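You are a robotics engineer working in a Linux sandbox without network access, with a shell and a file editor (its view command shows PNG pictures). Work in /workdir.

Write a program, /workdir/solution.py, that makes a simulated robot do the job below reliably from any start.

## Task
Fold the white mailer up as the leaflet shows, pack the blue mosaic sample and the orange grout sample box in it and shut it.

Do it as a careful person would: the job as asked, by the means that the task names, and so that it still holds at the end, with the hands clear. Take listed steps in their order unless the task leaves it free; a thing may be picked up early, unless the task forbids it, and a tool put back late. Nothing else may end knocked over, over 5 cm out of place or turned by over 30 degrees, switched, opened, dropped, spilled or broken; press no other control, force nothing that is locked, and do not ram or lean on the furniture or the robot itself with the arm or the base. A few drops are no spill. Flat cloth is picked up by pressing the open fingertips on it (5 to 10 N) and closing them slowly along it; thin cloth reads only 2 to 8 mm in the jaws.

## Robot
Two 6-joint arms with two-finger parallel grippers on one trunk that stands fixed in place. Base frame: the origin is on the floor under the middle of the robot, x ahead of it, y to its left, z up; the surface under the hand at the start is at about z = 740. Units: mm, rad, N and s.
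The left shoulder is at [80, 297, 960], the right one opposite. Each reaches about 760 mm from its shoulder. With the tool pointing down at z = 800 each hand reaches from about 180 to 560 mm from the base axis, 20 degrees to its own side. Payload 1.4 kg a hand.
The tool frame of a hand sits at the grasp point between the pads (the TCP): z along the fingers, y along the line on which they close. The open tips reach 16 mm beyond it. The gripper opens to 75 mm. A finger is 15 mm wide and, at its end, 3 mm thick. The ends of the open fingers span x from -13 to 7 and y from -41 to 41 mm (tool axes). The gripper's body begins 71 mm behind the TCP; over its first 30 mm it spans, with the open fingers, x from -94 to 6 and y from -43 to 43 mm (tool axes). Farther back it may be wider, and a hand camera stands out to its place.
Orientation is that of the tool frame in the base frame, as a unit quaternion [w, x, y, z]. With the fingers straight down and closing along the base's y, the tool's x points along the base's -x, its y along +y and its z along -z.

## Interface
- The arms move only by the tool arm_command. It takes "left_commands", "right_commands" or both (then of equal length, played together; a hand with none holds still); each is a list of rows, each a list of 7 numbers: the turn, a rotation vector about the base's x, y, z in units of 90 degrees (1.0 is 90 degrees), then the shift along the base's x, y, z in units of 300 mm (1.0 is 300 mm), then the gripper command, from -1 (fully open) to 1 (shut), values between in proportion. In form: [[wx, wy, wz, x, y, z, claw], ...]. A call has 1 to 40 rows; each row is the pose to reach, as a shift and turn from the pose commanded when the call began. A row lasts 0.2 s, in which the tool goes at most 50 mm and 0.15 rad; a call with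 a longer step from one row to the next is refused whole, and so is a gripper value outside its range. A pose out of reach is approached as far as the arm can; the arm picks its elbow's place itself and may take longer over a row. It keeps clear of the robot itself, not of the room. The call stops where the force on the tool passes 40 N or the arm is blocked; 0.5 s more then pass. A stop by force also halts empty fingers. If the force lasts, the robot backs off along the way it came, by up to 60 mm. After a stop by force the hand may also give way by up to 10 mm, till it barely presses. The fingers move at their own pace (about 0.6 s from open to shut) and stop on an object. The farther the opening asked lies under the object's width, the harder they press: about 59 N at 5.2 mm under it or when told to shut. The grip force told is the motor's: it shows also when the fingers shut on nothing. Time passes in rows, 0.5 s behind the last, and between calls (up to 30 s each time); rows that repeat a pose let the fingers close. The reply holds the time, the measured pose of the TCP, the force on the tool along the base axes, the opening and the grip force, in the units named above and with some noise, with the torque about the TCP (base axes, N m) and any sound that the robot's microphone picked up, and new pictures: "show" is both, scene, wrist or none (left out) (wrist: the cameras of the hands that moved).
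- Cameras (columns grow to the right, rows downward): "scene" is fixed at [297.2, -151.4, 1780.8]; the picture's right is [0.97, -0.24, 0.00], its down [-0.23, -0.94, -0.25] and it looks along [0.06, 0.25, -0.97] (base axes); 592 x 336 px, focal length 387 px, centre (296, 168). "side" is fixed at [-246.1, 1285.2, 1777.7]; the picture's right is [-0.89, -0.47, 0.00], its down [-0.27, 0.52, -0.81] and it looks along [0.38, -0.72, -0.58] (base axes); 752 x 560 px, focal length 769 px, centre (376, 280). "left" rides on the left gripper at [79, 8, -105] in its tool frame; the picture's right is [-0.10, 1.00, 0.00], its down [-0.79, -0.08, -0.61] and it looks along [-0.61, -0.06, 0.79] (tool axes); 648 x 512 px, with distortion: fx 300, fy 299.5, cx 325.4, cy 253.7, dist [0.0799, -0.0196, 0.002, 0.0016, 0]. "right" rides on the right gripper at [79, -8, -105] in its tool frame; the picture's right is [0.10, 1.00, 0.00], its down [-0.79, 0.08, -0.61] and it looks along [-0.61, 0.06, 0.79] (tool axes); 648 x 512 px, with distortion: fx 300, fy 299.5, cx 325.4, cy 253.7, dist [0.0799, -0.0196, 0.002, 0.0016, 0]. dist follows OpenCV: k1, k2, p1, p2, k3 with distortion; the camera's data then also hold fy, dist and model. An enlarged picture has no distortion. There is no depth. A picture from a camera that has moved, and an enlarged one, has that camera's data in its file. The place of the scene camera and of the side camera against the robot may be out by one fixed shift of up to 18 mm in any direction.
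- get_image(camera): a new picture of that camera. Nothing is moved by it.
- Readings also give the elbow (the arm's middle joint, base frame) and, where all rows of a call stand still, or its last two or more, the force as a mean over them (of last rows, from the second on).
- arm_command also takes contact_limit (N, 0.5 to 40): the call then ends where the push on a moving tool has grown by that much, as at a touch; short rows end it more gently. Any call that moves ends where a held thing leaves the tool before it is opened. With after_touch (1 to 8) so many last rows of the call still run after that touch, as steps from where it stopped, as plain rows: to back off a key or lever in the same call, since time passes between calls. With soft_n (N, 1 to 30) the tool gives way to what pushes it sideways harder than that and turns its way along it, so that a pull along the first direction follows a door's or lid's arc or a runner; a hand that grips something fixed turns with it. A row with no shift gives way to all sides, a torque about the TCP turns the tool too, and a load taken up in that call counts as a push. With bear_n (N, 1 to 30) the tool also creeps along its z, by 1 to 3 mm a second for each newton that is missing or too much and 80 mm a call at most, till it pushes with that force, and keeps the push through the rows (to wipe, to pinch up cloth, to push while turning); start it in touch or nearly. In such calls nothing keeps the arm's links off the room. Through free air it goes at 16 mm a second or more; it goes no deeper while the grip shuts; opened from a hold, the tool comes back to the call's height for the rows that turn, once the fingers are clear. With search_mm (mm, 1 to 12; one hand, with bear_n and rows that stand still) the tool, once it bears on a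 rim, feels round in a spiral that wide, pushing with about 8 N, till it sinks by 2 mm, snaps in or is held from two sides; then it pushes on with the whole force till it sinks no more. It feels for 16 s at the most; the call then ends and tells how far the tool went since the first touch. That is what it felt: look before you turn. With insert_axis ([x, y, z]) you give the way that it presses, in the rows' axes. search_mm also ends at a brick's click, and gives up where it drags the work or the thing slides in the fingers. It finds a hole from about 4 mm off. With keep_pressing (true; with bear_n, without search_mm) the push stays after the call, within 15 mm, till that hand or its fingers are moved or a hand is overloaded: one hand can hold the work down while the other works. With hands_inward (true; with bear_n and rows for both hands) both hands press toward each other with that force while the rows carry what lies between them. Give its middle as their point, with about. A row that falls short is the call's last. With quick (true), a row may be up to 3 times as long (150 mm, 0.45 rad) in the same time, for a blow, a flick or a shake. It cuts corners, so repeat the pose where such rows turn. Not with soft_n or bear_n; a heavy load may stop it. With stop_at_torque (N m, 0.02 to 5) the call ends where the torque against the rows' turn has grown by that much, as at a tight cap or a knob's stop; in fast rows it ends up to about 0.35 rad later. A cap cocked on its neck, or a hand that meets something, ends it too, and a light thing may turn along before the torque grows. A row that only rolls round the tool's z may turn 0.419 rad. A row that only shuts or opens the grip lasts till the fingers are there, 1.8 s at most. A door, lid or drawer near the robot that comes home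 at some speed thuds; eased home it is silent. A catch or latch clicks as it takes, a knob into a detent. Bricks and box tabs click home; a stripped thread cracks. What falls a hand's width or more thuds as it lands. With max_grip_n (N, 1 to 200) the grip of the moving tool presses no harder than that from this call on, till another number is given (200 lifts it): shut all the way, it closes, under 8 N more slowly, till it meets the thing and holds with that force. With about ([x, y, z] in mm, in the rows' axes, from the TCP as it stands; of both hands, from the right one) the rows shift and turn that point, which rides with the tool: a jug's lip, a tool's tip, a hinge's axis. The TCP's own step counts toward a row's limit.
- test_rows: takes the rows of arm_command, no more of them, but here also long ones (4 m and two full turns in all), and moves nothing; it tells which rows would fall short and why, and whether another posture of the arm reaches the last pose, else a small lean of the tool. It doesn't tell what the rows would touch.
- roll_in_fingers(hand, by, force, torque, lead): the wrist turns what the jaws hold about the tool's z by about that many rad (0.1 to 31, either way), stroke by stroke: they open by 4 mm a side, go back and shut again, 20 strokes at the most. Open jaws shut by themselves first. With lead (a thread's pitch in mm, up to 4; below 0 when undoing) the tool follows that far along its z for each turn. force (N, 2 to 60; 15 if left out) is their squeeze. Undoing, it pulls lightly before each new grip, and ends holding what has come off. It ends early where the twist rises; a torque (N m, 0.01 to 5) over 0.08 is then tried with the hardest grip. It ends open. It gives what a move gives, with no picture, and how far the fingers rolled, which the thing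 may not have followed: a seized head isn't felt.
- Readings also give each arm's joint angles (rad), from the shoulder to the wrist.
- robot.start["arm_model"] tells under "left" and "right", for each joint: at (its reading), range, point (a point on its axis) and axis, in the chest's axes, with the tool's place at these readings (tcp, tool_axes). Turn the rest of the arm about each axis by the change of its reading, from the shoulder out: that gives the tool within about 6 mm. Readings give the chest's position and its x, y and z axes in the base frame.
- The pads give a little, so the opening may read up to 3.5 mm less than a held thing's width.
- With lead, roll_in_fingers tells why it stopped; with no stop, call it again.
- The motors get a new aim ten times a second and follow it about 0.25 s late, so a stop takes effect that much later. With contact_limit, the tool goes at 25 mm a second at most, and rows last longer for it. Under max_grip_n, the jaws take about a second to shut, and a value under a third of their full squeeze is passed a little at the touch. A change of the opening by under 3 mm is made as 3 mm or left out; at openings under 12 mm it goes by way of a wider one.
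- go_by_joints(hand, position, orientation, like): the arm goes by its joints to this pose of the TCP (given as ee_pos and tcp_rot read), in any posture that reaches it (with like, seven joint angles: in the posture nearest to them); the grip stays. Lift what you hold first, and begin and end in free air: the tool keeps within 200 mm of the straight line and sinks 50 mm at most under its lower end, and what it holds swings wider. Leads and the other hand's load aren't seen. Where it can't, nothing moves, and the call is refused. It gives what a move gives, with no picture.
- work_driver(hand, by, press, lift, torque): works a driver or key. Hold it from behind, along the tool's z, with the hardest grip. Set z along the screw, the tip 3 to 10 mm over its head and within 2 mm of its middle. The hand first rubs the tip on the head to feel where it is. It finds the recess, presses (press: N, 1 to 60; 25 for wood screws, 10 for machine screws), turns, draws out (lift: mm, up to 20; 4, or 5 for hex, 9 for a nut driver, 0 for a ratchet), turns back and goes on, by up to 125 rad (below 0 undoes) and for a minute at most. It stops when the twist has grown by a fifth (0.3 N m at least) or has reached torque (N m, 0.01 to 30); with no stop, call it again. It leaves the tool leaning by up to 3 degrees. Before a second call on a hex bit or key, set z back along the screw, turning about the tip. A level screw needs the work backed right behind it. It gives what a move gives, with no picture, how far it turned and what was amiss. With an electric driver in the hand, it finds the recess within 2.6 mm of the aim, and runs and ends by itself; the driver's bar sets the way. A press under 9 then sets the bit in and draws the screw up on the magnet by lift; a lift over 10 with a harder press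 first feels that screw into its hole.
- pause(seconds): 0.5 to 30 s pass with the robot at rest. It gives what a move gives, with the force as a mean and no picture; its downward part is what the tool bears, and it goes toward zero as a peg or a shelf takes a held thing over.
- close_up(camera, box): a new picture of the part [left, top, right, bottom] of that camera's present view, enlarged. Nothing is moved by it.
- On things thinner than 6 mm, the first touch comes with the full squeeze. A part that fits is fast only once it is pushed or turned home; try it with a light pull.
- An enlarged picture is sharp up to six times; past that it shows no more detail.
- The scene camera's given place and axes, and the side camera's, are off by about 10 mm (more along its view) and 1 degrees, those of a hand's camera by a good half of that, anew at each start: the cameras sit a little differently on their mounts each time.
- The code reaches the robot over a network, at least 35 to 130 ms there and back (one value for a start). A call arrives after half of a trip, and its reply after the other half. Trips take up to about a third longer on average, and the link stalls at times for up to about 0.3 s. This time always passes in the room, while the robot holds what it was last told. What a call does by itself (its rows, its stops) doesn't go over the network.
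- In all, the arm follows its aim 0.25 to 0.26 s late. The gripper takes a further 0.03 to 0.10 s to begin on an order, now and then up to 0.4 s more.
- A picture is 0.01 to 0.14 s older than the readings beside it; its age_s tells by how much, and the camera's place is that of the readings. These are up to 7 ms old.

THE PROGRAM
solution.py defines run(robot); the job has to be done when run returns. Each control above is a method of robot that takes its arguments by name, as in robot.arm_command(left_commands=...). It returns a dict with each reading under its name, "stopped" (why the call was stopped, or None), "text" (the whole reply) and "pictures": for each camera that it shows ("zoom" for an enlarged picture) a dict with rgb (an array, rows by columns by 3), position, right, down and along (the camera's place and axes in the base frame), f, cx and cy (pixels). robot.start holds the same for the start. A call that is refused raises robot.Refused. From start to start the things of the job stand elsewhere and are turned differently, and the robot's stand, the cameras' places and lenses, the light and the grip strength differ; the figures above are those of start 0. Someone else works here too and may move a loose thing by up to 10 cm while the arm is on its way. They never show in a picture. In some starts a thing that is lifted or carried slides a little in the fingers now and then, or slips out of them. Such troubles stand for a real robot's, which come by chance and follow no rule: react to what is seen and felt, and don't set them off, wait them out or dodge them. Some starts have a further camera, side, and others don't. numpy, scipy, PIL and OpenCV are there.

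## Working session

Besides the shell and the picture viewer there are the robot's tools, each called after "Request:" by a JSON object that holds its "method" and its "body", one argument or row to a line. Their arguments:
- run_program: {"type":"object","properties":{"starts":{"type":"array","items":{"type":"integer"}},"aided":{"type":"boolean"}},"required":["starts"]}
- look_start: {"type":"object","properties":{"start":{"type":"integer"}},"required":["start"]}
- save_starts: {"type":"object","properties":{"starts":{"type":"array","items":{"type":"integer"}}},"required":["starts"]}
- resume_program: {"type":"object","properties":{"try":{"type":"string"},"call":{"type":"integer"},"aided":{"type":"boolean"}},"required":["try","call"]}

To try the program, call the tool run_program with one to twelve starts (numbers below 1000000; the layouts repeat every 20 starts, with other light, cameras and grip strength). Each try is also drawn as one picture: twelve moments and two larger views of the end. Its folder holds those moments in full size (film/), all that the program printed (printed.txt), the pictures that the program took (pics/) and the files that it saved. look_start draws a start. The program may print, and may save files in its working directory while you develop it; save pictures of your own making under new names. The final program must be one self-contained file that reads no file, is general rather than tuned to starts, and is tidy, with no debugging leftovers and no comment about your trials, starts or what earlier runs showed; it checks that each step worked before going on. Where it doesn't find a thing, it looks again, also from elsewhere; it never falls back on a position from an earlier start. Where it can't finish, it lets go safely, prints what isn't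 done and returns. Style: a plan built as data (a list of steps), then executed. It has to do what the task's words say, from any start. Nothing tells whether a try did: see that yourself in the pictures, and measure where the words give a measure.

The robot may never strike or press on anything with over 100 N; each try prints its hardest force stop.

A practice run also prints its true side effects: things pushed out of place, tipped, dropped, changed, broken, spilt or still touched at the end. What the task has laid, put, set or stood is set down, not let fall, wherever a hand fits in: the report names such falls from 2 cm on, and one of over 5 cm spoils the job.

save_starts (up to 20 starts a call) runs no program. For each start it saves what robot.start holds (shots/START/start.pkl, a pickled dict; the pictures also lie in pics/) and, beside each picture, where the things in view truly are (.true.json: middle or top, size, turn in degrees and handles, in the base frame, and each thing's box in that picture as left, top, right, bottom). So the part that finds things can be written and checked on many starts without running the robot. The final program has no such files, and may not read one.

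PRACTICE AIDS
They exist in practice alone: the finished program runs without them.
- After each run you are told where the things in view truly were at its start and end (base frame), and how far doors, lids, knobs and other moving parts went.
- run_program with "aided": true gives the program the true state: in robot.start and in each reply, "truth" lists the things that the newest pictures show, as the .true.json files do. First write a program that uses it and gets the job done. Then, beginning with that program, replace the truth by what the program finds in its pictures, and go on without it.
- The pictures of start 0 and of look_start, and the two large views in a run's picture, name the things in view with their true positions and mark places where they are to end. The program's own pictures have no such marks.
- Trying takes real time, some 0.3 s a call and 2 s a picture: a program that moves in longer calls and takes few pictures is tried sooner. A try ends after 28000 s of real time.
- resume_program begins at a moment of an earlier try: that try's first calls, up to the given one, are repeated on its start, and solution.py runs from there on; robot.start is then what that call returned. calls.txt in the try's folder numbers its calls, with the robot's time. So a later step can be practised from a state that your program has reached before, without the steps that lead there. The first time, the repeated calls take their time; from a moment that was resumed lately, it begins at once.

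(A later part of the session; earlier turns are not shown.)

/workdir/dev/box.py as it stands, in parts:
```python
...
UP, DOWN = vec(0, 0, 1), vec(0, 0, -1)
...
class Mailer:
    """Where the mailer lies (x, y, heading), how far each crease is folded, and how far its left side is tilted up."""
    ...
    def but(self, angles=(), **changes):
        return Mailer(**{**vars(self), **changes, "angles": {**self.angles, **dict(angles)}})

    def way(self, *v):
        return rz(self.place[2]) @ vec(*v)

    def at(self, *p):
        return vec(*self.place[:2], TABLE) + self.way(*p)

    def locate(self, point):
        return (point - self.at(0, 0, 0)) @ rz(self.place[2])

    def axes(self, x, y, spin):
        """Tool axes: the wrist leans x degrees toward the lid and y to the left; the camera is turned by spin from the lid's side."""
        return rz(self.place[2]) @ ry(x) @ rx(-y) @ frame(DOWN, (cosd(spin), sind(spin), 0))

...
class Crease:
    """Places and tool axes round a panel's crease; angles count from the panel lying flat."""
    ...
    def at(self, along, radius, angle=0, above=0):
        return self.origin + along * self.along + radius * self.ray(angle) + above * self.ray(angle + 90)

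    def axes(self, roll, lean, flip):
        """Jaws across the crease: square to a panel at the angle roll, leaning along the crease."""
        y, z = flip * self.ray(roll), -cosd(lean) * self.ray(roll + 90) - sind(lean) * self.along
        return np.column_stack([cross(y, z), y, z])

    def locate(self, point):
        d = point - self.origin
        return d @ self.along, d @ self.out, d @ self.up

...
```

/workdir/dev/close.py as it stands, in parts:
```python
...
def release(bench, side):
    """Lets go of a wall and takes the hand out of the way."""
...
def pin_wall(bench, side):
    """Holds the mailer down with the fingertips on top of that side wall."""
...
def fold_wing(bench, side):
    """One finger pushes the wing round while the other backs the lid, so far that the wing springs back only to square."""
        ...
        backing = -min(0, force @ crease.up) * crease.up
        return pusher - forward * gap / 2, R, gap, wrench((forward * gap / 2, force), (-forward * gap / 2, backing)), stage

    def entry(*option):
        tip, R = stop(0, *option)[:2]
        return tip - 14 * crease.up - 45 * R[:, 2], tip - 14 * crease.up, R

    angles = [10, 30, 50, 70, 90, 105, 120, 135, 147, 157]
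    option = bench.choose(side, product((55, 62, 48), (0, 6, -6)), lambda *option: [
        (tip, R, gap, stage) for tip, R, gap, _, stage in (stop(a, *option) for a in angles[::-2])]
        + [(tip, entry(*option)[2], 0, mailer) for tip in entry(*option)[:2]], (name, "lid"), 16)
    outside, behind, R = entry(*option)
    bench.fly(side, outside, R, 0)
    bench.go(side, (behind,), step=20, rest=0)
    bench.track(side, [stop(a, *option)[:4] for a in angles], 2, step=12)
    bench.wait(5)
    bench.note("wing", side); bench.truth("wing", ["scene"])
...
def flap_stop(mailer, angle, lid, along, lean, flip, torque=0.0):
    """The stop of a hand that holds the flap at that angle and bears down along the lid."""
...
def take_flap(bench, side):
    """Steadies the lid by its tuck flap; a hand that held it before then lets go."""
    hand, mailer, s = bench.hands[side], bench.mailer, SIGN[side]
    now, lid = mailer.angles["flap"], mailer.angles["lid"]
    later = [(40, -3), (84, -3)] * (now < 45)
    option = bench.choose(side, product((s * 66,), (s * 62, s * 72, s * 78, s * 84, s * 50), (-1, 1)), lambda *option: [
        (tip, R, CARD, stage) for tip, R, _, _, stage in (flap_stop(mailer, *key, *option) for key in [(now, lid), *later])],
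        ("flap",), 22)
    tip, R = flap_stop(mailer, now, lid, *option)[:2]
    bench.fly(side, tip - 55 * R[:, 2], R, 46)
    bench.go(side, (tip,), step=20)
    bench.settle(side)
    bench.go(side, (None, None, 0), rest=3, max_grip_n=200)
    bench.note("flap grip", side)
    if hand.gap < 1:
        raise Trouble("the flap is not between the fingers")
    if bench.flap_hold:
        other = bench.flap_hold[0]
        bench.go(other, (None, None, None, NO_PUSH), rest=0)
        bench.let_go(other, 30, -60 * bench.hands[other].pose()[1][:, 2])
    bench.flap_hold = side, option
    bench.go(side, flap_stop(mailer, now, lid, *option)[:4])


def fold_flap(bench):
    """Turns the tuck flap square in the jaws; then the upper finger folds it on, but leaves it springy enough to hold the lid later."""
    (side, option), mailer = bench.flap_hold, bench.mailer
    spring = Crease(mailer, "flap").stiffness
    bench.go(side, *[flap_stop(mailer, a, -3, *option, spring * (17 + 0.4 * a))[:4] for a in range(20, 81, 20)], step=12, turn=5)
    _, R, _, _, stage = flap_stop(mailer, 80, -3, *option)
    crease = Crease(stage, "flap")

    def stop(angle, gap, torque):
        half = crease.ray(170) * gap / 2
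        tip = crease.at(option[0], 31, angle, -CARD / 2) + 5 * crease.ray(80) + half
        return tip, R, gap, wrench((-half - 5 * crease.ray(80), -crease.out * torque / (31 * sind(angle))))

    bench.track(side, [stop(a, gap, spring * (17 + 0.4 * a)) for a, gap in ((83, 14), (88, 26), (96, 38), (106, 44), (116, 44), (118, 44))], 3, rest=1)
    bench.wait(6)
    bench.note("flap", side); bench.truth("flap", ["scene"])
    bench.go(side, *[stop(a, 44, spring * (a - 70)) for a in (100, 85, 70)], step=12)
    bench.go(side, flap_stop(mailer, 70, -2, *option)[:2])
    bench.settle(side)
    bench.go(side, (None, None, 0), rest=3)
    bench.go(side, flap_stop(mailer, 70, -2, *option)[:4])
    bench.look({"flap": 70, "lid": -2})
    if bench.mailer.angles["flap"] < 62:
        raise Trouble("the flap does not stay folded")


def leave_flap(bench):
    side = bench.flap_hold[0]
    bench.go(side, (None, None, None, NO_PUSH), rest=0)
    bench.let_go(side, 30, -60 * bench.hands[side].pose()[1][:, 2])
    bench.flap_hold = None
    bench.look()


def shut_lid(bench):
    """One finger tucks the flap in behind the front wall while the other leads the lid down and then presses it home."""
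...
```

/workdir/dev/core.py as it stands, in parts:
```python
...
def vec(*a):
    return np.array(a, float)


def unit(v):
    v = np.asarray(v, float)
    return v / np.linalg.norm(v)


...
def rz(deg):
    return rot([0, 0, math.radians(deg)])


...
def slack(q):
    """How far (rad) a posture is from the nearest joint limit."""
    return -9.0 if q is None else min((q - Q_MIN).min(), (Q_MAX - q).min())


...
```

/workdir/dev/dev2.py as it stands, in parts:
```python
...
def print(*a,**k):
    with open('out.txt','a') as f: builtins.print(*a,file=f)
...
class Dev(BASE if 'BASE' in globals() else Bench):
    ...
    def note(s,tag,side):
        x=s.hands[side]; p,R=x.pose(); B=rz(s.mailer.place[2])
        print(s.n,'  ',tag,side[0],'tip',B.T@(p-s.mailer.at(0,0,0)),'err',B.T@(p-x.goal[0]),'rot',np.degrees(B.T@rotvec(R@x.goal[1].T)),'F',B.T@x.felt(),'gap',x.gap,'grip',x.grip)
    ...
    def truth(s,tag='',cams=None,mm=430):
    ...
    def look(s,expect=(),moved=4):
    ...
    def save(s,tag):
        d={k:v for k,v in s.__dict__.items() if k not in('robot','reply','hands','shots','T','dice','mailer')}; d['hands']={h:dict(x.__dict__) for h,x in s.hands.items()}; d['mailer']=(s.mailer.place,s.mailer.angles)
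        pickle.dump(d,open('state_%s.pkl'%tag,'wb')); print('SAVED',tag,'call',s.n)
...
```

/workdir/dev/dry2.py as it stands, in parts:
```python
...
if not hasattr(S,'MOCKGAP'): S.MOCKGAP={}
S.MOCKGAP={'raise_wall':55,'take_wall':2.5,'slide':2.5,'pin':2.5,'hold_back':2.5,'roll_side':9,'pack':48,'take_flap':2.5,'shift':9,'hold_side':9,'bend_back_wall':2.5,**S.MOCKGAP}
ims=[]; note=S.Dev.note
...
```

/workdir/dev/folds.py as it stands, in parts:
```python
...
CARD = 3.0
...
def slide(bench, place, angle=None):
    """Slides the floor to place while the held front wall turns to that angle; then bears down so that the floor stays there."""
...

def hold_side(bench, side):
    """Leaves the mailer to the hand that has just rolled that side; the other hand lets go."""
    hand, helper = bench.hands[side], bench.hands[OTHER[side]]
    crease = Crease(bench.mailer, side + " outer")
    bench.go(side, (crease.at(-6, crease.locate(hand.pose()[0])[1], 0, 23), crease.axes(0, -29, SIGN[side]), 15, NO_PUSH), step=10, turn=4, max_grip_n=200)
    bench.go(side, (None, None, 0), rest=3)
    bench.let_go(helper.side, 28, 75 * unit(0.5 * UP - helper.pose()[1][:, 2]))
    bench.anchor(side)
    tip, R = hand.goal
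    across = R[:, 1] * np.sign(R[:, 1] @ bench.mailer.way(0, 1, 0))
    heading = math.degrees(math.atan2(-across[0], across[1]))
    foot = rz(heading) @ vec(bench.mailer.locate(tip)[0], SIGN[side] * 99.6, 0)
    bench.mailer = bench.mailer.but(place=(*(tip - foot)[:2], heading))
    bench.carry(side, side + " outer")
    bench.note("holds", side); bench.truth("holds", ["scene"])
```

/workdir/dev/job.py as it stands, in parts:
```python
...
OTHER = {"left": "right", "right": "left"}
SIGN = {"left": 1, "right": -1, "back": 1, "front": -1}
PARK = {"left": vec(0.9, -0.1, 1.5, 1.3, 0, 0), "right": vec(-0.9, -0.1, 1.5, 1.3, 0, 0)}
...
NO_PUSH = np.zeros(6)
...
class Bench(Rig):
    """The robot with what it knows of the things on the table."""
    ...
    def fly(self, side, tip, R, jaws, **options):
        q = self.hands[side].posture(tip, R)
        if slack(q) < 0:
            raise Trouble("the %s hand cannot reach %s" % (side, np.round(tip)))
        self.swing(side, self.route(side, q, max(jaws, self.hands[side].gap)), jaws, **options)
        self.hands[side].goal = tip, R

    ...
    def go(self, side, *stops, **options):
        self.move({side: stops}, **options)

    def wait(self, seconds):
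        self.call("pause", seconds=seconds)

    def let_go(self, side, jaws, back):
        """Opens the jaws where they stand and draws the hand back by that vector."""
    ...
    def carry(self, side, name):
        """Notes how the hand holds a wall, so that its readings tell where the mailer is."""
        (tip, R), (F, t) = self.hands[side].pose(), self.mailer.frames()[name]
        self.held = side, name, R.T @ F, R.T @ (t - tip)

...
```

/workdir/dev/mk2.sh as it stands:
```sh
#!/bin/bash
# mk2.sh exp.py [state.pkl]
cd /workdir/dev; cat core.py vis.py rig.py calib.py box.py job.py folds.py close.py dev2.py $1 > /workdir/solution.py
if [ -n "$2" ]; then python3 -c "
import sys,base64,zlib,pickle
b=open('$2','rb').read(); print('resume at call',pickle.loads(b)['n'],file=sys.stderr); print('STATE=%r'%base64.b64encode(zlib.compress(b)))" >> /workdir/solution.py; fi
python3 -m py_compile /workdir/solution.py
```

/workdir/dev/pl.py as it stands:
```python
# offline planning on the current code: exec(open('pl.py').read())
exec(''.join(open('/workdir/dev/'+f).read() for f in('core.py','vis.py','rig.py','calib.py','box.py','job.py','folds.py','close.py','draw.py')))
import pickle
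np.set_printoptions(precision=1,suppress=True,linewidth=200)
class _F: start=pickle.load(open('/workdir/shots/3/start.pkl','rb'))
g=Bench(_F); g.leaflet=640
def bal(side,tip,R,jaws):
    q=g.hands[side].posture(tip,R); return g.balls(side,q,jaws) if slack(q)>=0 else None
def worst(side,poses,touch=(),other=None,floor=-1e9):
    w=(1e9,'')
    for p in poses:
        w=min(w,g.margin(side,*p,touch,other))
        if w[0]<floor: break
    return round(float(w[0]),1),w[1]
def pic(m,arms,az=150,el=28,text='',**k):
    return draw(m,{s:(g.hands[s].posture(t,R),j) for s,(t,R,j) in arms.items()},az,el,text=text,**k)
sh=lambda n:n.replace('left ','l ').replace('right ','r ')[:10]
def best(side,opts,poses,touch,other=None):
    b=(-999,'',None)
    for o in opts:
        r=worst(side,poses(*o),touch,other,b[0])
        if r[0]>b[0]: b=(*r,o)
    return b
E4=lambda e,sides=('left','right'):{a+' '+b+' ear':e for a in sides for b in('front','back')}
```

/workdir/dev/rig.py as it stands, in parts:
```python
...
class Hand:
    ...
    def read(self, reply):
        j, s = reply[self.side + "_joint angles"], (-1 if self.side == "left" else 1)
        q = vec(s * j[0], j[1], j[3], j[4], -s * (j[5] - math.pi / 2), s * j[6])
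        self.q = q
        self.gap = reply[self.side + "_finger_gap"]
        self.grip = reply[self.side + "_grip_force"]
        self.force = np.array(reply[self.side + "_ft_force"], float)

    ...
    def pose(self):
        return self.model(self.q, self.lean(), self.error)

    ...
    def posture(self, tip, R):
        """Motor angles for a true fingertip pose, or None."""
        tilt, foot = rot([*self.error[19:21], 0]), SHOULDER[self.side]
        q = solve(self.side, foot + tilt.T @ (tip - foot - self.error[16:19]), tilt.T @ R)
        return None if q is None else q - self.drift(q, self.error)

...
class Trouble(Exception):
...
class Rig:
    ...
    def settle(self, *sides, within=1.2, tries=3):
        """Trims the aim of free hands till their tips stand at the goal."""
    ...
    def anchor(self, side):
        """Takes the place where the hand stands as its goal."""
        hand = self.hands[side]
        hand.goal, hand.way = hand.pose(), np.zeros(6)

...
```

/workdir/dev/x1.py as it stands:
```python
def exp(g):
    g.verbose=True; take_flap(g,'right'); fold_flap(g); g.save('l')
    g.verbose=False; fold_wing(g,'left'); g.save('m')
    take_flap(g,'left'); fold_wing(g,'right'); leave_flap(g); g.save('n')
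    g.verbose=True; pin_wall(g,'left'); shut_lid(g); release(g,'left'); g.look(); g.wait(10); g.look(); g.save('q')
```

```bash
cd /workdir/dev; python3 - <<'E'
s=open('close.py').read()
a=s.index('def fold_flap'); b=s.index('def leave_flap')
s=s[:a]+'''def fold_flap(bench):
    """Turns the tuck flap in the jaws, only so far that it stays springy and holds the lid later."""
    (side, option), mailer = bench.flap_hold, bench.mailer
    spring = Crease(mailer, "flap").stiffness
    bench.go(side, *[flap_stop(mailer, a, -a / 10, *option, spring * (17 + 0.4 * a))[:4] for a in range(6, 127, 20)], step=12, turn=5)
    bench.wait(6)
    bench.note("flap", side); bench.truth("flap", ["scene"])
    bench.go(side, *[flap_stop(mailer, a, (60 - a) / 6, *option, spring * (a - 75))[:4] for a in (105, 90, 75)], step=12, turn=5)
    bench.look({"flap": 75, "lid": -3})
    if bench.mailer.angles["flap"] < 62:
        raise Trouble("the flap does not stay folded")


'''+s[b:]
s=s.replace('''later = [(40, -3), (84, -3)] * (now < 45)''','''later = [(40, -4), (84, -8), (126, -12.6)] * (now < 45)''')
s=s.replace('''product((s * 66,), (s * 62, s * 72, s * 78, s * 84, s * 50), (-1, 1))''','''product((s * 66, s * 72), (s * 62, s * 72, s * 80, s * 88, s * 50), (-1, 1))''')
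open('close.py','w').write(s)
E
./mk2.sh x1.py ../runs/068_start3/state_k.pkl; python3 dry2.py -v 3 | grep -v track | cut -c1-150 | head -40; ls ../runs | tail -8
```

```text
   choose right 3 ('reach', (-66, -88, -1))
  ~~~^^^
  File "/workdir/solution.py", line 1482, in exp
    g.verbose=True; take_flap(g,'right'); fold_flap(g); g.save('l')
                    ~~~~~~~~~^^^^^^^^^^^
  File "/workdir/solution.py", line 1305, in take_flap
    bench.fly(side, tip - 55 * R[:, 2], R, 46)
    ~~~~~~~~~^^^^^^^^^^^^^^^^^^^^^^^^^^^^^^^^^
  File "/workdir/solution.py", line 772, in fly
    raise Trouble("the %s hand cannot reach %s" % (side, np.round(tip)))
solution.Trouble: the right hand cannot reach [461.  -2. 966.]


065_start4
066_start3
067_start3
068_start3
069_start3
070_start3
071_start3
072_start3resume at call 493
```

```bash
cd /workdir/dev; cat > /tmp/s3.py <<'E'
exec(open('/workdir/dev/pl.py').read())
g.leaflet=600
base={**E4(90),'front':90,'back':88,**{s+' outer':90 for s in('left','right')},**{s+' top':88 for s in('left','right')},**{s+' inner':92 for s in('left','right')}}
def poses(m,hi):
    def f(al,le,fl,lid):
        P=[(t,R,CARD,st) for t,R,_,_,st in (flap_stop(m,a,lid*a/hi,al,le,fl) for a in np.linspace(hi,0,5))]
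        t,R,_,st=P[-1]; t2,R2,_,_,st2=flap_stop(m,75,-3,al,le,fl)
        return P+[(t-50*R[:,2],R,46,st),(t2-50*R2[:,2],R2,30,st2)]
    return f
for x in (380,410,440):
 for y in (160,200,240):
  for h in (-8,0,8,16):
    m=Mailer((x,y,h),base)
    out=[]
    for lo,hi in((0,120),(0,130)):
        b=best('right',list(product((-66,-74),(-72,-80,-88),(-1,),(-12,-18))),poses(m,hi),('flap',))
        out.append('%d-%d %s %s %s'%(lo,hi,b[0],sh(b[1]),b[2]))
    print((x,y,h),' | '.join(out))
E
python3 /tmp/s3.py
```

```text
(380, 160, -8) 0-120 5.8 reach (-66, -88, -1, -18) | 0-130 1.6 reach (-66, -88, -1, -18)
(380, 160, 0) 0-120 13.4 r wing (-66, -88, -1, -18) | 0-130 9.3 reach (-74, -88, -1, -18)
(380, 160, 8) 0-120 18.6 r wing (-74, -88, -1, -18) | 0-130 11.8 r wing (-74, -88, -1, -18)
(380, 160, 16) 0-120 17.5 reach (-66, -80, -1, -18) | 0-130 10.2 reach (-66, -80, -1, -18)
(380, 200, -8) 0-120 13.3 reach (-66, -88, -1, -18) | 0-130 7.6 reach (-74, -88, -1, -18)
(380, 200, 0) 0-120 18.6 r wing (-74, -88, -1, -18) | 0-130 11.9 r wing (-74, -88, -1, -18)
(380, 200, 8) 0-120 20.6 reach (-66, -80, -1, -18) | 0-130 12.5 reach (-66, -80, -1, -18)
(380, 200, 16) 0-120 22.1 reach (-66, -80, -1, -18) | 0-130 17.9 r wing (-74, -80, -1, -18)
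(380, 240, -8) 0-120 18.7 r wing (-74, -88, -1, -18) | 0-130 11.9 r wing (-74, -88, -1, -18)
(380, 240, 0) 0-120 21.6 reach (-66, -80, -1, -18) | 0-130 13.4 r wing (-66, -80, -1, -18)
(380, 240, 8) 0-120 26.1 r wing (-74, -80, -1, -18) | 0-130 18.0 r wing (-74, -80, -1, -18)
(380, 240, 16) 0-120 26.0 reach (-74, -80, -1, -12) | 0-130 17.9 r wing (-74, -80, -1, -18)
(410, 160, -8) 0-120 13.4 r wing (-66, -88, -1, -18) | 0-130 8.0 reach (-74, -88, -1, -18)
(410, 160, 0) 0-120 18.6 r wing (-74, -88, -1, -18) | 0-130 11.8 r wing (-74, -88, -1, -18)
(410, 160, 8) 0-120 20.6 reach (-66, -80, -1, -18) | 0-130 11.8 r wing (-74, -88, -1, -18)
(410, 160, 16) 0-120 5.9 reach (-66, -88, -1, -12) | 0-130 5.9 reach (-66, -88, -1, -12)
(410, 200, -8) 0-120 18.7 r wing (-74, -88, -1, -18) | 0-130 11.8 r wing (-74, -88, -1, -18)
(410, 200, 0) 0-120 20.2 reach (-66, -80, -1, -18) | 0-130 12.7 reach (-66, -80, -1, -18)
(410, 200, 8) 0-120 26.0 r wing (-74, -80, -1, -18) | 0-130 17.9 r wing (-74, -80, -1, -18)
(410, 200, 16) 0-120 12.4 reach (-66, -88, -1, -12) | 0-130 11.0 reach (-74, -88, -1, -18)
(410, 240, -8) 0-120 21.8 reach (-66, -80, -1, -18) | 0-130 13.4 r wing (-66, -80, -1, -18)
(410, 240, 0) 0-120 26.1 r wing (-74, -80, -1, -18) | 0-130 18.0 r wing (-74, -80, -1, -18)
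(410, 240, 8) 0-120 26.3 r wing (-74, -80, -1, -12) | 0-130 17.9 r wing (-74, -80, -1, -18)
(410, 240, 16) 0-120 17.3 reach (-74, -88, -1, -12) | 0-130 11.7 r wing (-74, -88, -1, -18)
(440, 160, -8) 0-120 18.6 r wing (-74, -88, -1, -18) | 0-130 11.8 r wing (-74, -88, -1, -18)
(440, 160, 0) 0-120 20.5 reach (-66, -80, -1, -18) | 0-130 12.6 reach (-66, -80, -1, -18)
(440, 160, 8) 0-120 22.6 reach (-74, -80, -1, -18) | 0-130 17.9 r wing (-74, -80, -1, -18)
(440, 160, 16) 0-120 4.1 reach (-66, -88, -1, -12) | 0-130 4.1 reach (-66, -88, -1, -12)
(440, 200, -8) 0-120 20.5 reach (-66, -80, -1, -18) | 0-130 13.3 reach (-66, -80, -1, -18)
(440, 200, 0) 0-120 26.1 r wing (-74, -80, -1, -18) | 0-130 18.0 r wing (-74, -80, -1, -18)
(440, 200, 8) 0-120 26.2 r wing (-74, -80, -1, -12) | 0-130 17.9 r wing (-74, -80, -1, -18)
(440, 200, 16) 0-120 10.3 reach (-66, -88, -1, -12) | 0-130 9.0 reach (-74, -88, -1, -12)
(440, 240, -8) 0-120 26.1 r wing (-74, -80, -1, -18) | 0-130 18.1 r wing (-74, -80, -1, -18)
(440, 240, 0) 0-120 28.3 reach (-66, -72, -1, -18) | 0-130 20.3 reach (-66, -72, -1, -18)
(440, 240, 8) 0-120 18.7 r wing (-74, -88, -1, -12) | 0-130 13.3 reach (-74, -80, -1, -12)
(440, 240, 16) 0-120 -200.0 reach (-66, -72, -1, -12) | 0-130 -200.0 reach (-66, -72, -1, -12)
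```

```bash
cd /workdir/dev; python3 - <<'E'
s=open('folds.py').read()
a=s.index('def hold_side')
s=s[:a]+'''def note_side_grip(bench, side):
    """The jaws have squared that side wall; their readings tell where the mailer is."""
    bench.anchor(side)
    tip, R = bench.hands[side].goal
    across = R[:, 1] * np.sign(R[:, 1] @ bench.mailer.way(0, 1, 0))
    heading = math.degrees(math.atan2(-across[0], across[1]))
    foot = rz(heading) @ vec(bench.mailer.locate(tip)[0], SIGN[side] * 99.6, 0)
    bench.mailer = bench.mailer.but(place=(*(tip - foot)[:2], heading))
    bench.carry(side, side + " outer")
    bench.note("holds", side); bench.truth("holds", ["scene"])


def hold_side(bench, side):
    """Leaves the mailer to the hand that has just rolled that side; the other hand lets go."""
    hand, helper = bench.hands[side], bench.hands[OTHER[side]]
    crease = Crease(bench.mailer, side + " outer")
    bench.go(side, (crease.at(-6, crease.locate(hand.pose()[0])[1], 0, 23), crease.axes(0, -29, SIGN[side]), 15, NO_PUSH), step=10, turn=4, max_grip_n=200)
    bench.go(side, (None, None, 0), rest=3)
    bench.let_go(helper.side, 28, 75 * unit(0.5 * UP - helper.pose()[1][:, 2]))
    note_side_grip(bench, side)


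def take_side(bench, side):
    """Takes a finished side wall from above."""
    crease = Crease(bench.mailer, side + " outer")
    tip, R = crease.at(-6, -3.4, 0, 30), crease.axes(0, -22, SIGN[side])
    bench.fly(side, tip - 60 * R[:, 2], R, 36)
    bench.go(side, (tip,), step=15)
    bench.settle(side)
    bench.go(side, (None, None, 0), rest=4, max_grip_n=200)
    if not 5 < bench.hands[side].gap < 13:
        raise Trouble("the %s wall is not between the fingers" % side)
    note_side_grip(bench, side)
'''
open('folds.py','w').write(s)
s=open('close.py').read()
s=s.replace('''        (tip, R, CARD, stage) for tip, R, _, _, stage in (flap_stop(mailer, *key, *option) for key in [(now, lid), *later])],''','''        (tip - back * R[:, 2], R, CARD, stage) for back in (0, 50)
        for tip, R, _, _, stage in (flap_stop(mailer, *key, *option) for key in [(now, lid), *later * (back == 0)])],''')
s=s.replace("tip - 55 * R[:, 2], R, 46","tip - 50 * R[:, 2], R, 46")
open('close.py','w').write(s)
E
cat > x1.py <<'E'
def exp(g):
    take_side(g,'left'); slide(g,(405,225,6)); g.look()
    take_flap(g,'right'); fold_flap(g); release(g,'left'); g.save('l')
    fold_wing(g,'left'); g.save('m')
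    take_flap(g,'left'); fold_wing(g,'right'); leave_flap(g); g.save('n')
    g.verbose=True; pin_wall(g,'left'); shut_lid(g); release(g,'left'); g.look(); g.wait(10); g.look(); g.save('q')
E
sed -i "s/'take_flap':2.5,/'take_flap':2.5,'take_side':9,/" dry2.py
./mk2.sh x1.py ../runs/068_start3/state_k.pkl; python3 dry2.py -v 3 | grep -v track | cut -c1-150 | head -40
```

```text
!! call 494 platform 38 hands 8
!! call 495 platform 21 hands 10
496    holds l tip [-6.1 99.6 31.5] err [0. 0. 0.] rot [0. 0. 0.] F [ 0.1  0.1 -0.4] gap 9 grip 50
498    pinned l tip [-6.1 99.6 31.4] err [0. 0. 0.] rot [-0.  0. -0.] F [ 0.   0.  -0.5] gap 2.5 grip 50
   choose right 13 ('reach', (-72, -80, -1))
501    flap grip r tip [ 66.7 -72.  224.6] err [0.  0.  0.1] rot [ 0. -0. -0.] F [-0.1 -0.  -0.1] gap 2.5 grip 50
504    flap r tip [ 59.8 -72.  171.3] err [-0.  -0.   0.1] rot [ 0. -0. -0.] F [-0.1 -0.1 -0.1] gap 0 grip 50
SAVED l call 508
R, gap, _, stage in (stop(a, *option) for a in angles[::-2])]
        + [(tip, entry(*option)[2], 0, mailer) for tip in entry(*option)[:2]], (name, "lid"), 16)
  File "/workdir/solution.py", line 1413, in choose
    o=Bench.choose(s,side,*a,**k); print('   choose',side,'%.0f'%s.chosen[0],s.chosen[1:]); return o
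  File "/workdir/solution.py", line 725, in choose
    raise Trouble("the %s hand has no room to work (%s)" % (side, best[1]))
solution.Trouble: the left hand has no room to work (reach)

resume at call 493
```

```bash
cd /workdir/dev; cat > mock.py <<'E'
# light mock for scanning places: exec(open('mock.py').read()); M(place,angles) -> bench; b.log holds the margins
exec(open('/workdir/dev/pl.py').read())
class Any(float):
    def __lt__(s,o): return False
    def __gt__(s,o): return False
class Mock(Bench):
    def __init__(s,m):
        Bench.__init__(s,_F); s.leaflet=600; s.mailer=m; s.log=[]
        for k,h in s.hands.items(): h.q=PARK[k].copy(); h.aim=h.q.copy(); h.goal=h.pose()
    def choose(s,side,*a,**k):
        try: o=Bench.choose(s,side,*a,**k)
        except Trouble as e: s.log.append('X'+str(e)[-12:]); raise
        s.log.append('%.0f%s%s'%(s.chosen[0],'' if s.chosen[0]>15 else ':'+sh(s.chosen[1]),'' if not getattr(s,'opts',0) else str(o))); return o
    def put(s,side,tip,R,jaws=None):
        h=s.hands[side]; tip=h.goal[0] if tip is None else tip; R=h.goal[1] if R is None else R; q=h.posture(tip,R)
        if slack(q)<0: s.log.append('X reach'); raise Trouble('reach')
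        h.q=q; h.aim=q.copy(); h.goal=tip,R; h.gap=Any(h.gap if jaws is None else jaws)
    def fly(s,side,tip,R,jaws,**k): s.put(side,tip,R,jaws)
    def move(s,paths,*a,**k):
        for side,stops in paths.items():
            for st in stops: s.put(side,*[*st,None,None][:3])
    def park(s,side): h=s.hands[side]; h.q=PARK[side].copy(); h.aim=h.q.copy(); h.goal=h.pose()
    def look(s,expect=(),moved=0): s.mailer=s.mailer.but(expect)
    def settle(s,*a,**k): pass
    note=truth=peek=save=wait=settle
BASE={**E4(90),'front':90,'back':88,**{s+' outer':90 for s in('left','right')},**{s+' top':88 for s in('left','right')},**{s+' inner':92 for s in('left','right')}}
E
cat > /tmp/s4.py <<'E'
exec(open('/workdir/dev/mock.py').read())
import sys
for x in eval(sys.argv[1]):
 for y in (140,180,220):
  for h in (-4,6,16):
    b=Mock(Mailer((x,y,h),BASE))
    try:
        take_flap(b,'right'); fold_flap(b); fold_wing(b,'left'); take_flap(b,'left'); fold_wing(b,'right'); leave_flap(b); b.park('right'); pin_wall(b,'left'); shut_lid(b)
    except Trouble as e: pass
    print((x,y,h),' '.join(b.log),flush=True)
E
(python3 /tmp/s4.py 370,395 > /tmp/a &  python3 /tmp/s4.py 420,445 > /tmp/b; wait; cat /tmp/a /tmp/b)
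```

```text
(370, 140, -4) Xwork (reach)
(370, 140, 6) 9:reach 21 35 5:reach 21 21
(370, 140, 16) 5:reach 22 25 Xwork (reach)
(370, 180, -4) 5:reach Xwork (reach)
(370, 180, 6) 14:r wing 11:reach 25 Xwork (reach)
(370, 180, 16) 11:reach 26 25 Xwork (reach)
(370, 220, -4) 12:reach Xwork (reach)
(370, 220, 6) 14:r wing Xwork (reach)
(370, 220, 16) 17 17 26 Xwork (reach)
(395, 140, -4) 4:reach Xwork (reach)
(395, 140, 6) 14:r wing 18 37 9:reach 21 5:reach X reach
(395, 140, 16) 5:reach 22 29 Xwork (reach)
(395, 180, -4) 10:reach Xwork (reach)
(395, 180, 6) 14:r wing 7:reach 29 Xwork (reach)
(395, 180, 16) 15:reach 26 31 Xwork (reach)
(395, 220, -4) 13:reach Xwork (reach)
(395, 220, 6) 16 Xwork (reach)
(395, 220, 16) 20 17 30 Xwork (reach)
(420, 140, -4) 10:reach Xwork (reach)
(420, 140, 6) 14:r wing 17 23 Xwork (reach)
(420, 140, 16) 2:reach 22 33 Xwork (reach)
(420, 180, -4) 14:reach Xwork (reach)
(420, 180, 6) 14:r wing 1:reach 32 Xwork (reach)
(420, 180, 16) 8:reach 26 22 Xwork (reach)
(420, 220, -4) 13:reach Xwork (reach)
(420, 220, 6) 20 Xwork (reach)
(420, 220, 16) 14:r wing 14:reach 35 Xwork (reach)
(445, 140, -4) 14:r wing Xwork (reach)
(445, 140, 6) 14:r wing 10:reach 22 Xwork (reach)
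(445, 140, 16) 1:reach 22 33 Xwork (reach)
(445, 180, -4) 14:reach Xwork (reach)
(445, 180, 6) 19 Xwork (reach)
(445, 180, 16) 7:reach 25 26 Xwork (reach)
(445, 220, -4) 18 Xwork (reach)
(445, 220, 6) 20 Xwork (reach)
(445, 220, 16) Xwork (reach)
```

```bash
cd /workdir/dev; sed -i 's/for y in (140,180,220)/for y in (80,100,120)/; s/for h in (-4,6,16)/for h in (0,5,10,15)/' /tmp/s4.py; sed -i 's/(126, -12.6)/(122, -15)/' close.py;  sed -i 's/flap_stop(mailer, a, -a \/ 10, \*option, spring \* (17 + 0.4 \* a))\[:4\] for a in range(6, 127, 20)/flap_stop(mailer, a, -a \/ 8, *option, spring * (17 + 0.4 * a))[:4] for a in range(2, 123, 20)/' close.py
(python3 /tmp/s4.py 370,385 > /tmp/a &  python3 /tmp/s4.py 400,415 > /tmp/b; wait; cat /tmp/a /tmp/b)
```

```text
(370, 80, 0) Xwork (reach)
(370, 80, 5) 2:reach 22 30 18 21 30
(370, 80, 10) 3:reach 22 31 14:flap 21 21
(370, 80, 15) X(right wing)
(370, 100, 0) Xwork (reach)
(370, 100, 5) 5:reach 17 24 13:flap 21 25
(370, 100, 10) 6:reach 22 30 10:reach 21 21
(370, 100, 15) 0:reach 22 23 6:reach 21 14:reach X reach
(370, 120, 0) 2:reach 17 34 Xwork (reach)
(370, 120, 5) 8:reach 26 32 8:reach 21 21
(370, 120, 10) 11:reach 22 24 11:reach 21 19
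(370, 120, 15) 3:reach 22 28 7:reach 21 -1:reach X reach
(385, 80, 0) 1:reach 26 24 9:reach 21 30
(385, 80, 5) 6:reach 22 31 19 21 22
(385, 80, 10) 2:reach 22 33 16 21 21
(385, 80, 15) X(right wing)
(385, 100, 0) 3:reach 18 23 3:reach 21 28
(385, 100, 5) 9:reach 26 25 13:reach 21 21
(385, 100, 10) 6:reach 22 32 12:reach 21 15:reach
(385, 100, 15) 1:reach 22 28 8:reach 21 Xwork (reach)
(385, 120, 0) 6:reach 15:reach 36 Xwork (reach)
(385, 120, 5) 12:reach 25 26 10:reach 21 21
(385, 120, 10) 10:reach 21 26 7:reach 21 10:reach X reach
(385, 120, 15) 5:reach 22 33 3:reach 21 Xwork (reach)
(400, 80, 0) 5:reach 23 25 11:reach 21 24
(400, 80, 5) 8:reach 19 32 11:reach 21 21
(400, 80, 10) 1:reach 22 33 12:reach 21 14:r wing X reach
(400, 80, 15) X(right wing)
(400, 100, 0) 8:reach 17 25 5:reach 21 21
(400, 100, 5) 12:r wing 26 27 15 21 21
(400, 100, 10) 5:reach 22 33 11:reach 21 2:reach X reach
(400, 100, 15) 2:reach 22 33 7:reach 21 Xwork (reach)
(400, 120, 0) 10:reach 11:reach 37 Xwork (reach)
(400, 120, 5) 15 23 29 12:reach 21 14:r wing
(400, 120, 10) 9:reach 18 28 5:reach 21 Xwork (reach)
(400, 120, 15) 9:reach 22 33 1:reach 21 Xwork (reach)
(415, 80, 0) 9:reach 19 26 12:reach 21 21
(415, 80, 5) 8:reach 22 33 9:reach 21 14:r wing
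(415, 80, 10) 2:reach 22 33 5:reach 21 Xwork (reach)
(415, 80, 15) Xwork (reach)
(415, 100, 0) 12:reach 14:reach 27 7:reach 21 21
(415, 100, 5) 12:reach 26 28 3:reach 21 12:reach X reach
(415, 100, 10) 6:reach 22 33 Xwork (reach)
(415, 100, 15) X(right wing)
(415, 120, 0) 14:reach 6:reach 37 1:reach 21 14:r wing
(415, 120, 5) 15:reach 20 23 2:reach 21 -4:reach X reach
(415, 120, 10) 10:reach 26 29 Xwork (reach)
(415, 120, 15) 1:reach 22 33 Xwork (reach)
```

```bash
cd /workdir/dev; sed -i 's/product((55, 62, 48), (0, 6, -6))/product((55, 62, 48), (0, 6, -6, 12))/' close.py
cat > x1.py <<'E'
def exp(g):
    g.park('right'); take_side(g,'left'); slide(g,(400,215,10)); g.look()
    take_flap(g,'right'); fold_flap(g); leave_flap(g); g.park('right'); slide(g,(374,100,5)); g.look(); g.save('l')
    take_flap(g,'right'); release(g,'left')
    fold_wing(g,'left'); g.save('m')
    take_flap(g,'left'); fold_wing(g,'right'); leave_flap(g); g.save('n')
    g.verbose=True; pin_wall(g,'left'); shut_lid(g); release(g,'left'); g.look(); g.wait(10); g.look(); g.save('q')
E
python3 - <<'E'
s=open('close.py').read()
s=s.replace("(122, -15)","(128, -16)").replace("range(2, 123, 20)","range(8, 129, 20)")
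s=s.replace("product((s * 66, s * 72), (s * 62, s * 72, s * 80, s * 88, s * 50), (-1, 1))","product((s * 66, s * 73), (s * 62, s * 72, s * 80, s * 88, s * 50), (-1, 1))")
open('close.py','w').write(s)
E
./mk2.sh x1.py ../runs/068_start3/state_k.pkl; python3 dry2.py -v 3 | grep -v track | cut -c1-150 | head -40
```

```text
497    holds l tip [-6.1 99.6 31.5] err [0. 0. 0.] rot [0. 0. 0.] F [ 0.1  0.1 -0.4] gap 9 grip 50
499    pinned l tip [-6.1 99.6 31.4] err [0. 0. 0.] rot [ 0.  0. -0.] F [ 0.   0.  -0.5] gap 2.5 grip 50
   choose right 17 ('reach', (-73, -80, -1))
502    flap grip r tip [ 66.7 -73.  224.6] err [0.  0.  0.1] rot [ 0. -0. -0.] F [-0.1 -0.  -0.1] gap 2.5 grip 50
505    flap r tip [ 66.6 -73.  170.2] err [-0.  -0.   0.1] rot [ 0. -0. -0.] F [-0.1 -0.1 -0.1] gap 0 grip 50
512    pinned l tip [-6.1 99.6 31.3] err [0. 0. 0.] rot [ 0.  0. -0.] F [ 0.1  0.1 -0.4] gap 2.5 grip 50
SAVED l call 512
   choose right 41 ('reach', (-66, -62, -1))
515    flap grip r tip [ 38.3 -66.  199.8] err [0.  0.  0.1] rot [ 0. -0. -0.] F [-0.   0.  -0.1] gap 2.5 grip 50
   choose left 21 ('reach', (55, 0))
532    wing l tip [ 61.2  56.  136.8] err [-0.1 -0.  -0. ] rot [-0.  0.  0.] F [-0.1  0.  -0. ] gap 18.97025484647582 grip 12
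SAVED m call 534
   choose left 25 ('reach', (66, 62, -1))
537    flap grip l tip [ 38.3  66.  199.7] err [-0. -0. -0.] rot [-0.  0. -0.] F [ 0.  -0.  -0.2] gap 2.5 grip 50
   choose right 17 ('reach', (55, 6))
554    wing r tip [ 61.2 -55.  136.9] err [0.1 0.  0. ] rot [ 0. -0. -0.] F [-0.1 -0.1  0. ] gap 18.970254846475825 grip 12
SAVED n call 559
   choose left 22 ('left wing', (0, 30, 210))
562    pin l tip [ -0.1 100.   67. ] err [-0.1  0.   0. ] rot [-0.  0.  0.] F [-0.1 -0.  -0.1] gap 0 grip 50
   choose right 26 ('reach', (0, -45))
SAVED p call 575
SAVED q call 588
resume at call 493
```

Request:
{"method": "resume_program", "body": {
  "try": "068_start3",
  "call": 493,
  "aided": true
}}

```text
start 3: the program ran to its end; ended at 780 s after 170 calls; force stops 0; side effects: sample mailer lid is still touched; sample mailer flap is still touched; sample mailer left roll is still touched; picture: runs/073_start3/film.png
truly, at the start (base frame, mm): white mailer middle [397.0, 145.0, 741.0], turned -91.0 degrees; blue mosaic sample middle [439.0, -185.0, 760.0], turned -83.0 degrees; white mailer inside top [401.0, 145.0, 743.0], turned -91.0 degrees; orange grout sample box middle [528.0, -176.0, 761.0], turned -88.0 degrees; white mailer front wall middle [302.0, 147.0, 741.0], turned to 0.0 degrees (shut 90.0, open 0.0); white mailer left front ear middle [305.0, 275.0, 741.0], turned to -0.0 degrees (shut 90.0, open 0.0); white mailer left outer wall middle [400.0, 280.0, 741.0], turned to 0.0 degrees (shut 90.0, open 0.0); white mailer left wall top middle [400.0, 314.0, 741.0], turned to 0.0 degrees (shut 90.0, open 0.0); white mailer back wall middle [493.0, 143.0, 741.0], turned to -0.0 degrees (shut 90.0, open 0.0); white mailer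 left back ear middle [494.0, 271.0, 741.0], turned to 0.0 degrees (shut 90.0, open 0.0); white mailer right front ear middle [300.0, 18.0, 741.0], turned to -0.0 degrees (shut 90.0, open 0.0); white mailer left inner wall middle [401.0, 349.0, 741.0], turned to 0.0 degrees (shut 90.0, open 0.0); white mailer right outer wall middle [394.0, 10.0, 741.0], turned to 0.0 degrees (shut 90.0, open 0.0); blue work shorts middle [514.0, -368.0, 772.0], its own corners (two of the hem, then the upper outer ends) [[554.0, -320.0, 741.0], [444.0, -340.0, 741.0], [427.0, -317.0, 766.0], [557.0, -277.0, 745.0]], the middle of its top edge [429.0, -360.0, 785.0], 20% lying open; white mailer right wall top middle [393.0, -25.0, 741.0], turned to 0.0 degrees (shut 90.0, open 0.0); white mailer right back ear middle [489.0, 14.0, 741.0], turned to 0.0 degrees (shut 90.0, open 0.0)
truly, at the end (base frame, mm): white mailer middle [375.0, 100.0, 742.0], turned -84.0 degrees; blue mosaic sample middle [378.0, 140.0, 752.0], turned -173.0 degrees; white mailer inside top [379.0, 100.0, 743.0], turned -84.0 degrees; orange grout sample box middle [381.0, 66.0, 752.0], turned -173.0 degrees; white mailer left wall top middle [365.0, 200.0, 805.0], turned to 86.4 degrees (shut 90.0, open 0.0); white mailer tuck flap middle [406.0, 103.0, 928.0], turned to 87.7 degrees (shut 90.0, open 0.0); white mailer left outer wall middle [364.0, 203.0, 773.0], turned to 89.8 degrees (shut 90.0, open 0.0); white mailer left inner wall middle [365.0, 196.0, 774.0], turned to 93.0 degrees (shut 90.0, open 0.0); white mailer lid middle [438.0, 107.0, 867.0], turned to 6.4 degrees (shut 90.0, open 0.0); white mailer left lid wing middle [406.0, 192.0, 867.0], turned to 98.3 degrees (shut 90.0, open 0.0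); white mailer right lid wing middle [424.0, 14.0, 867.0], turned to 93.5 degrees (shut 90.0, open 0.0); white mailer front wall middle [311.0, 93.0, 773.0], turned to 89.5 degrees (shut 90.0, open 0.0); white mailer back wall middle [440.0, 107.0, 773.0], turned to 87.0 degrees (shut 90.0, open 0.0); white mailer right wall top middle [386.0, 0.0, 805.0], turned to 80.6 degrees (shut 90.0, open 0.0); white mailer right back ear middle [422.0, 4.0, 773.0], turned to 89.6 degrees (shut 90.0, open 0.0); white mailer right inner wall middle [385.0, 4.0, 775.0], turned to 98.6 degrees (shut 90.0, open 0.0)
truly, parts that move: white mailer front wall turns from 90 (shut) to 0 (open) degrees: 0 at the start, 0 to 89.5 on the way, 89.5 at the end; white mailer left front ear turns from 90 (shut) to 0 (open) degrees: -0 at the start, -0 to 90.1 on the way, 89.6 at the end; white mailer left outer wall turns from 90 (shut) to 0 (open) degrees: 0 at the start, 0 to 90.4 on the way, 89.8 at the end; white mailer left wall top turns from 90 (shut) to 0 (open) degrees: 0 at the start, 0 to 88.1 on the way, 86.4 at the end; white mailer back wall turns from 90 (shut) to 0 (open) degrees: -0 at the start, -0 to 91.2 on the way, 87 at the end; white mailer left back ear turns from 90 (shut) to 0 (open) degrees: 0 at the start, 0 to 89.6 on the way, 89.6 at the end; white mailer right front ear turns from 90 (shut) to 0 (open) degrees: -0 at the start, -0 to 89.6 on the way, 89.6 at the end; white mailer left inner wall turns from 90 (shut) to 0 (open) degrees: 0 at the start, 0 to 93 on the way, 93 at the end
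```

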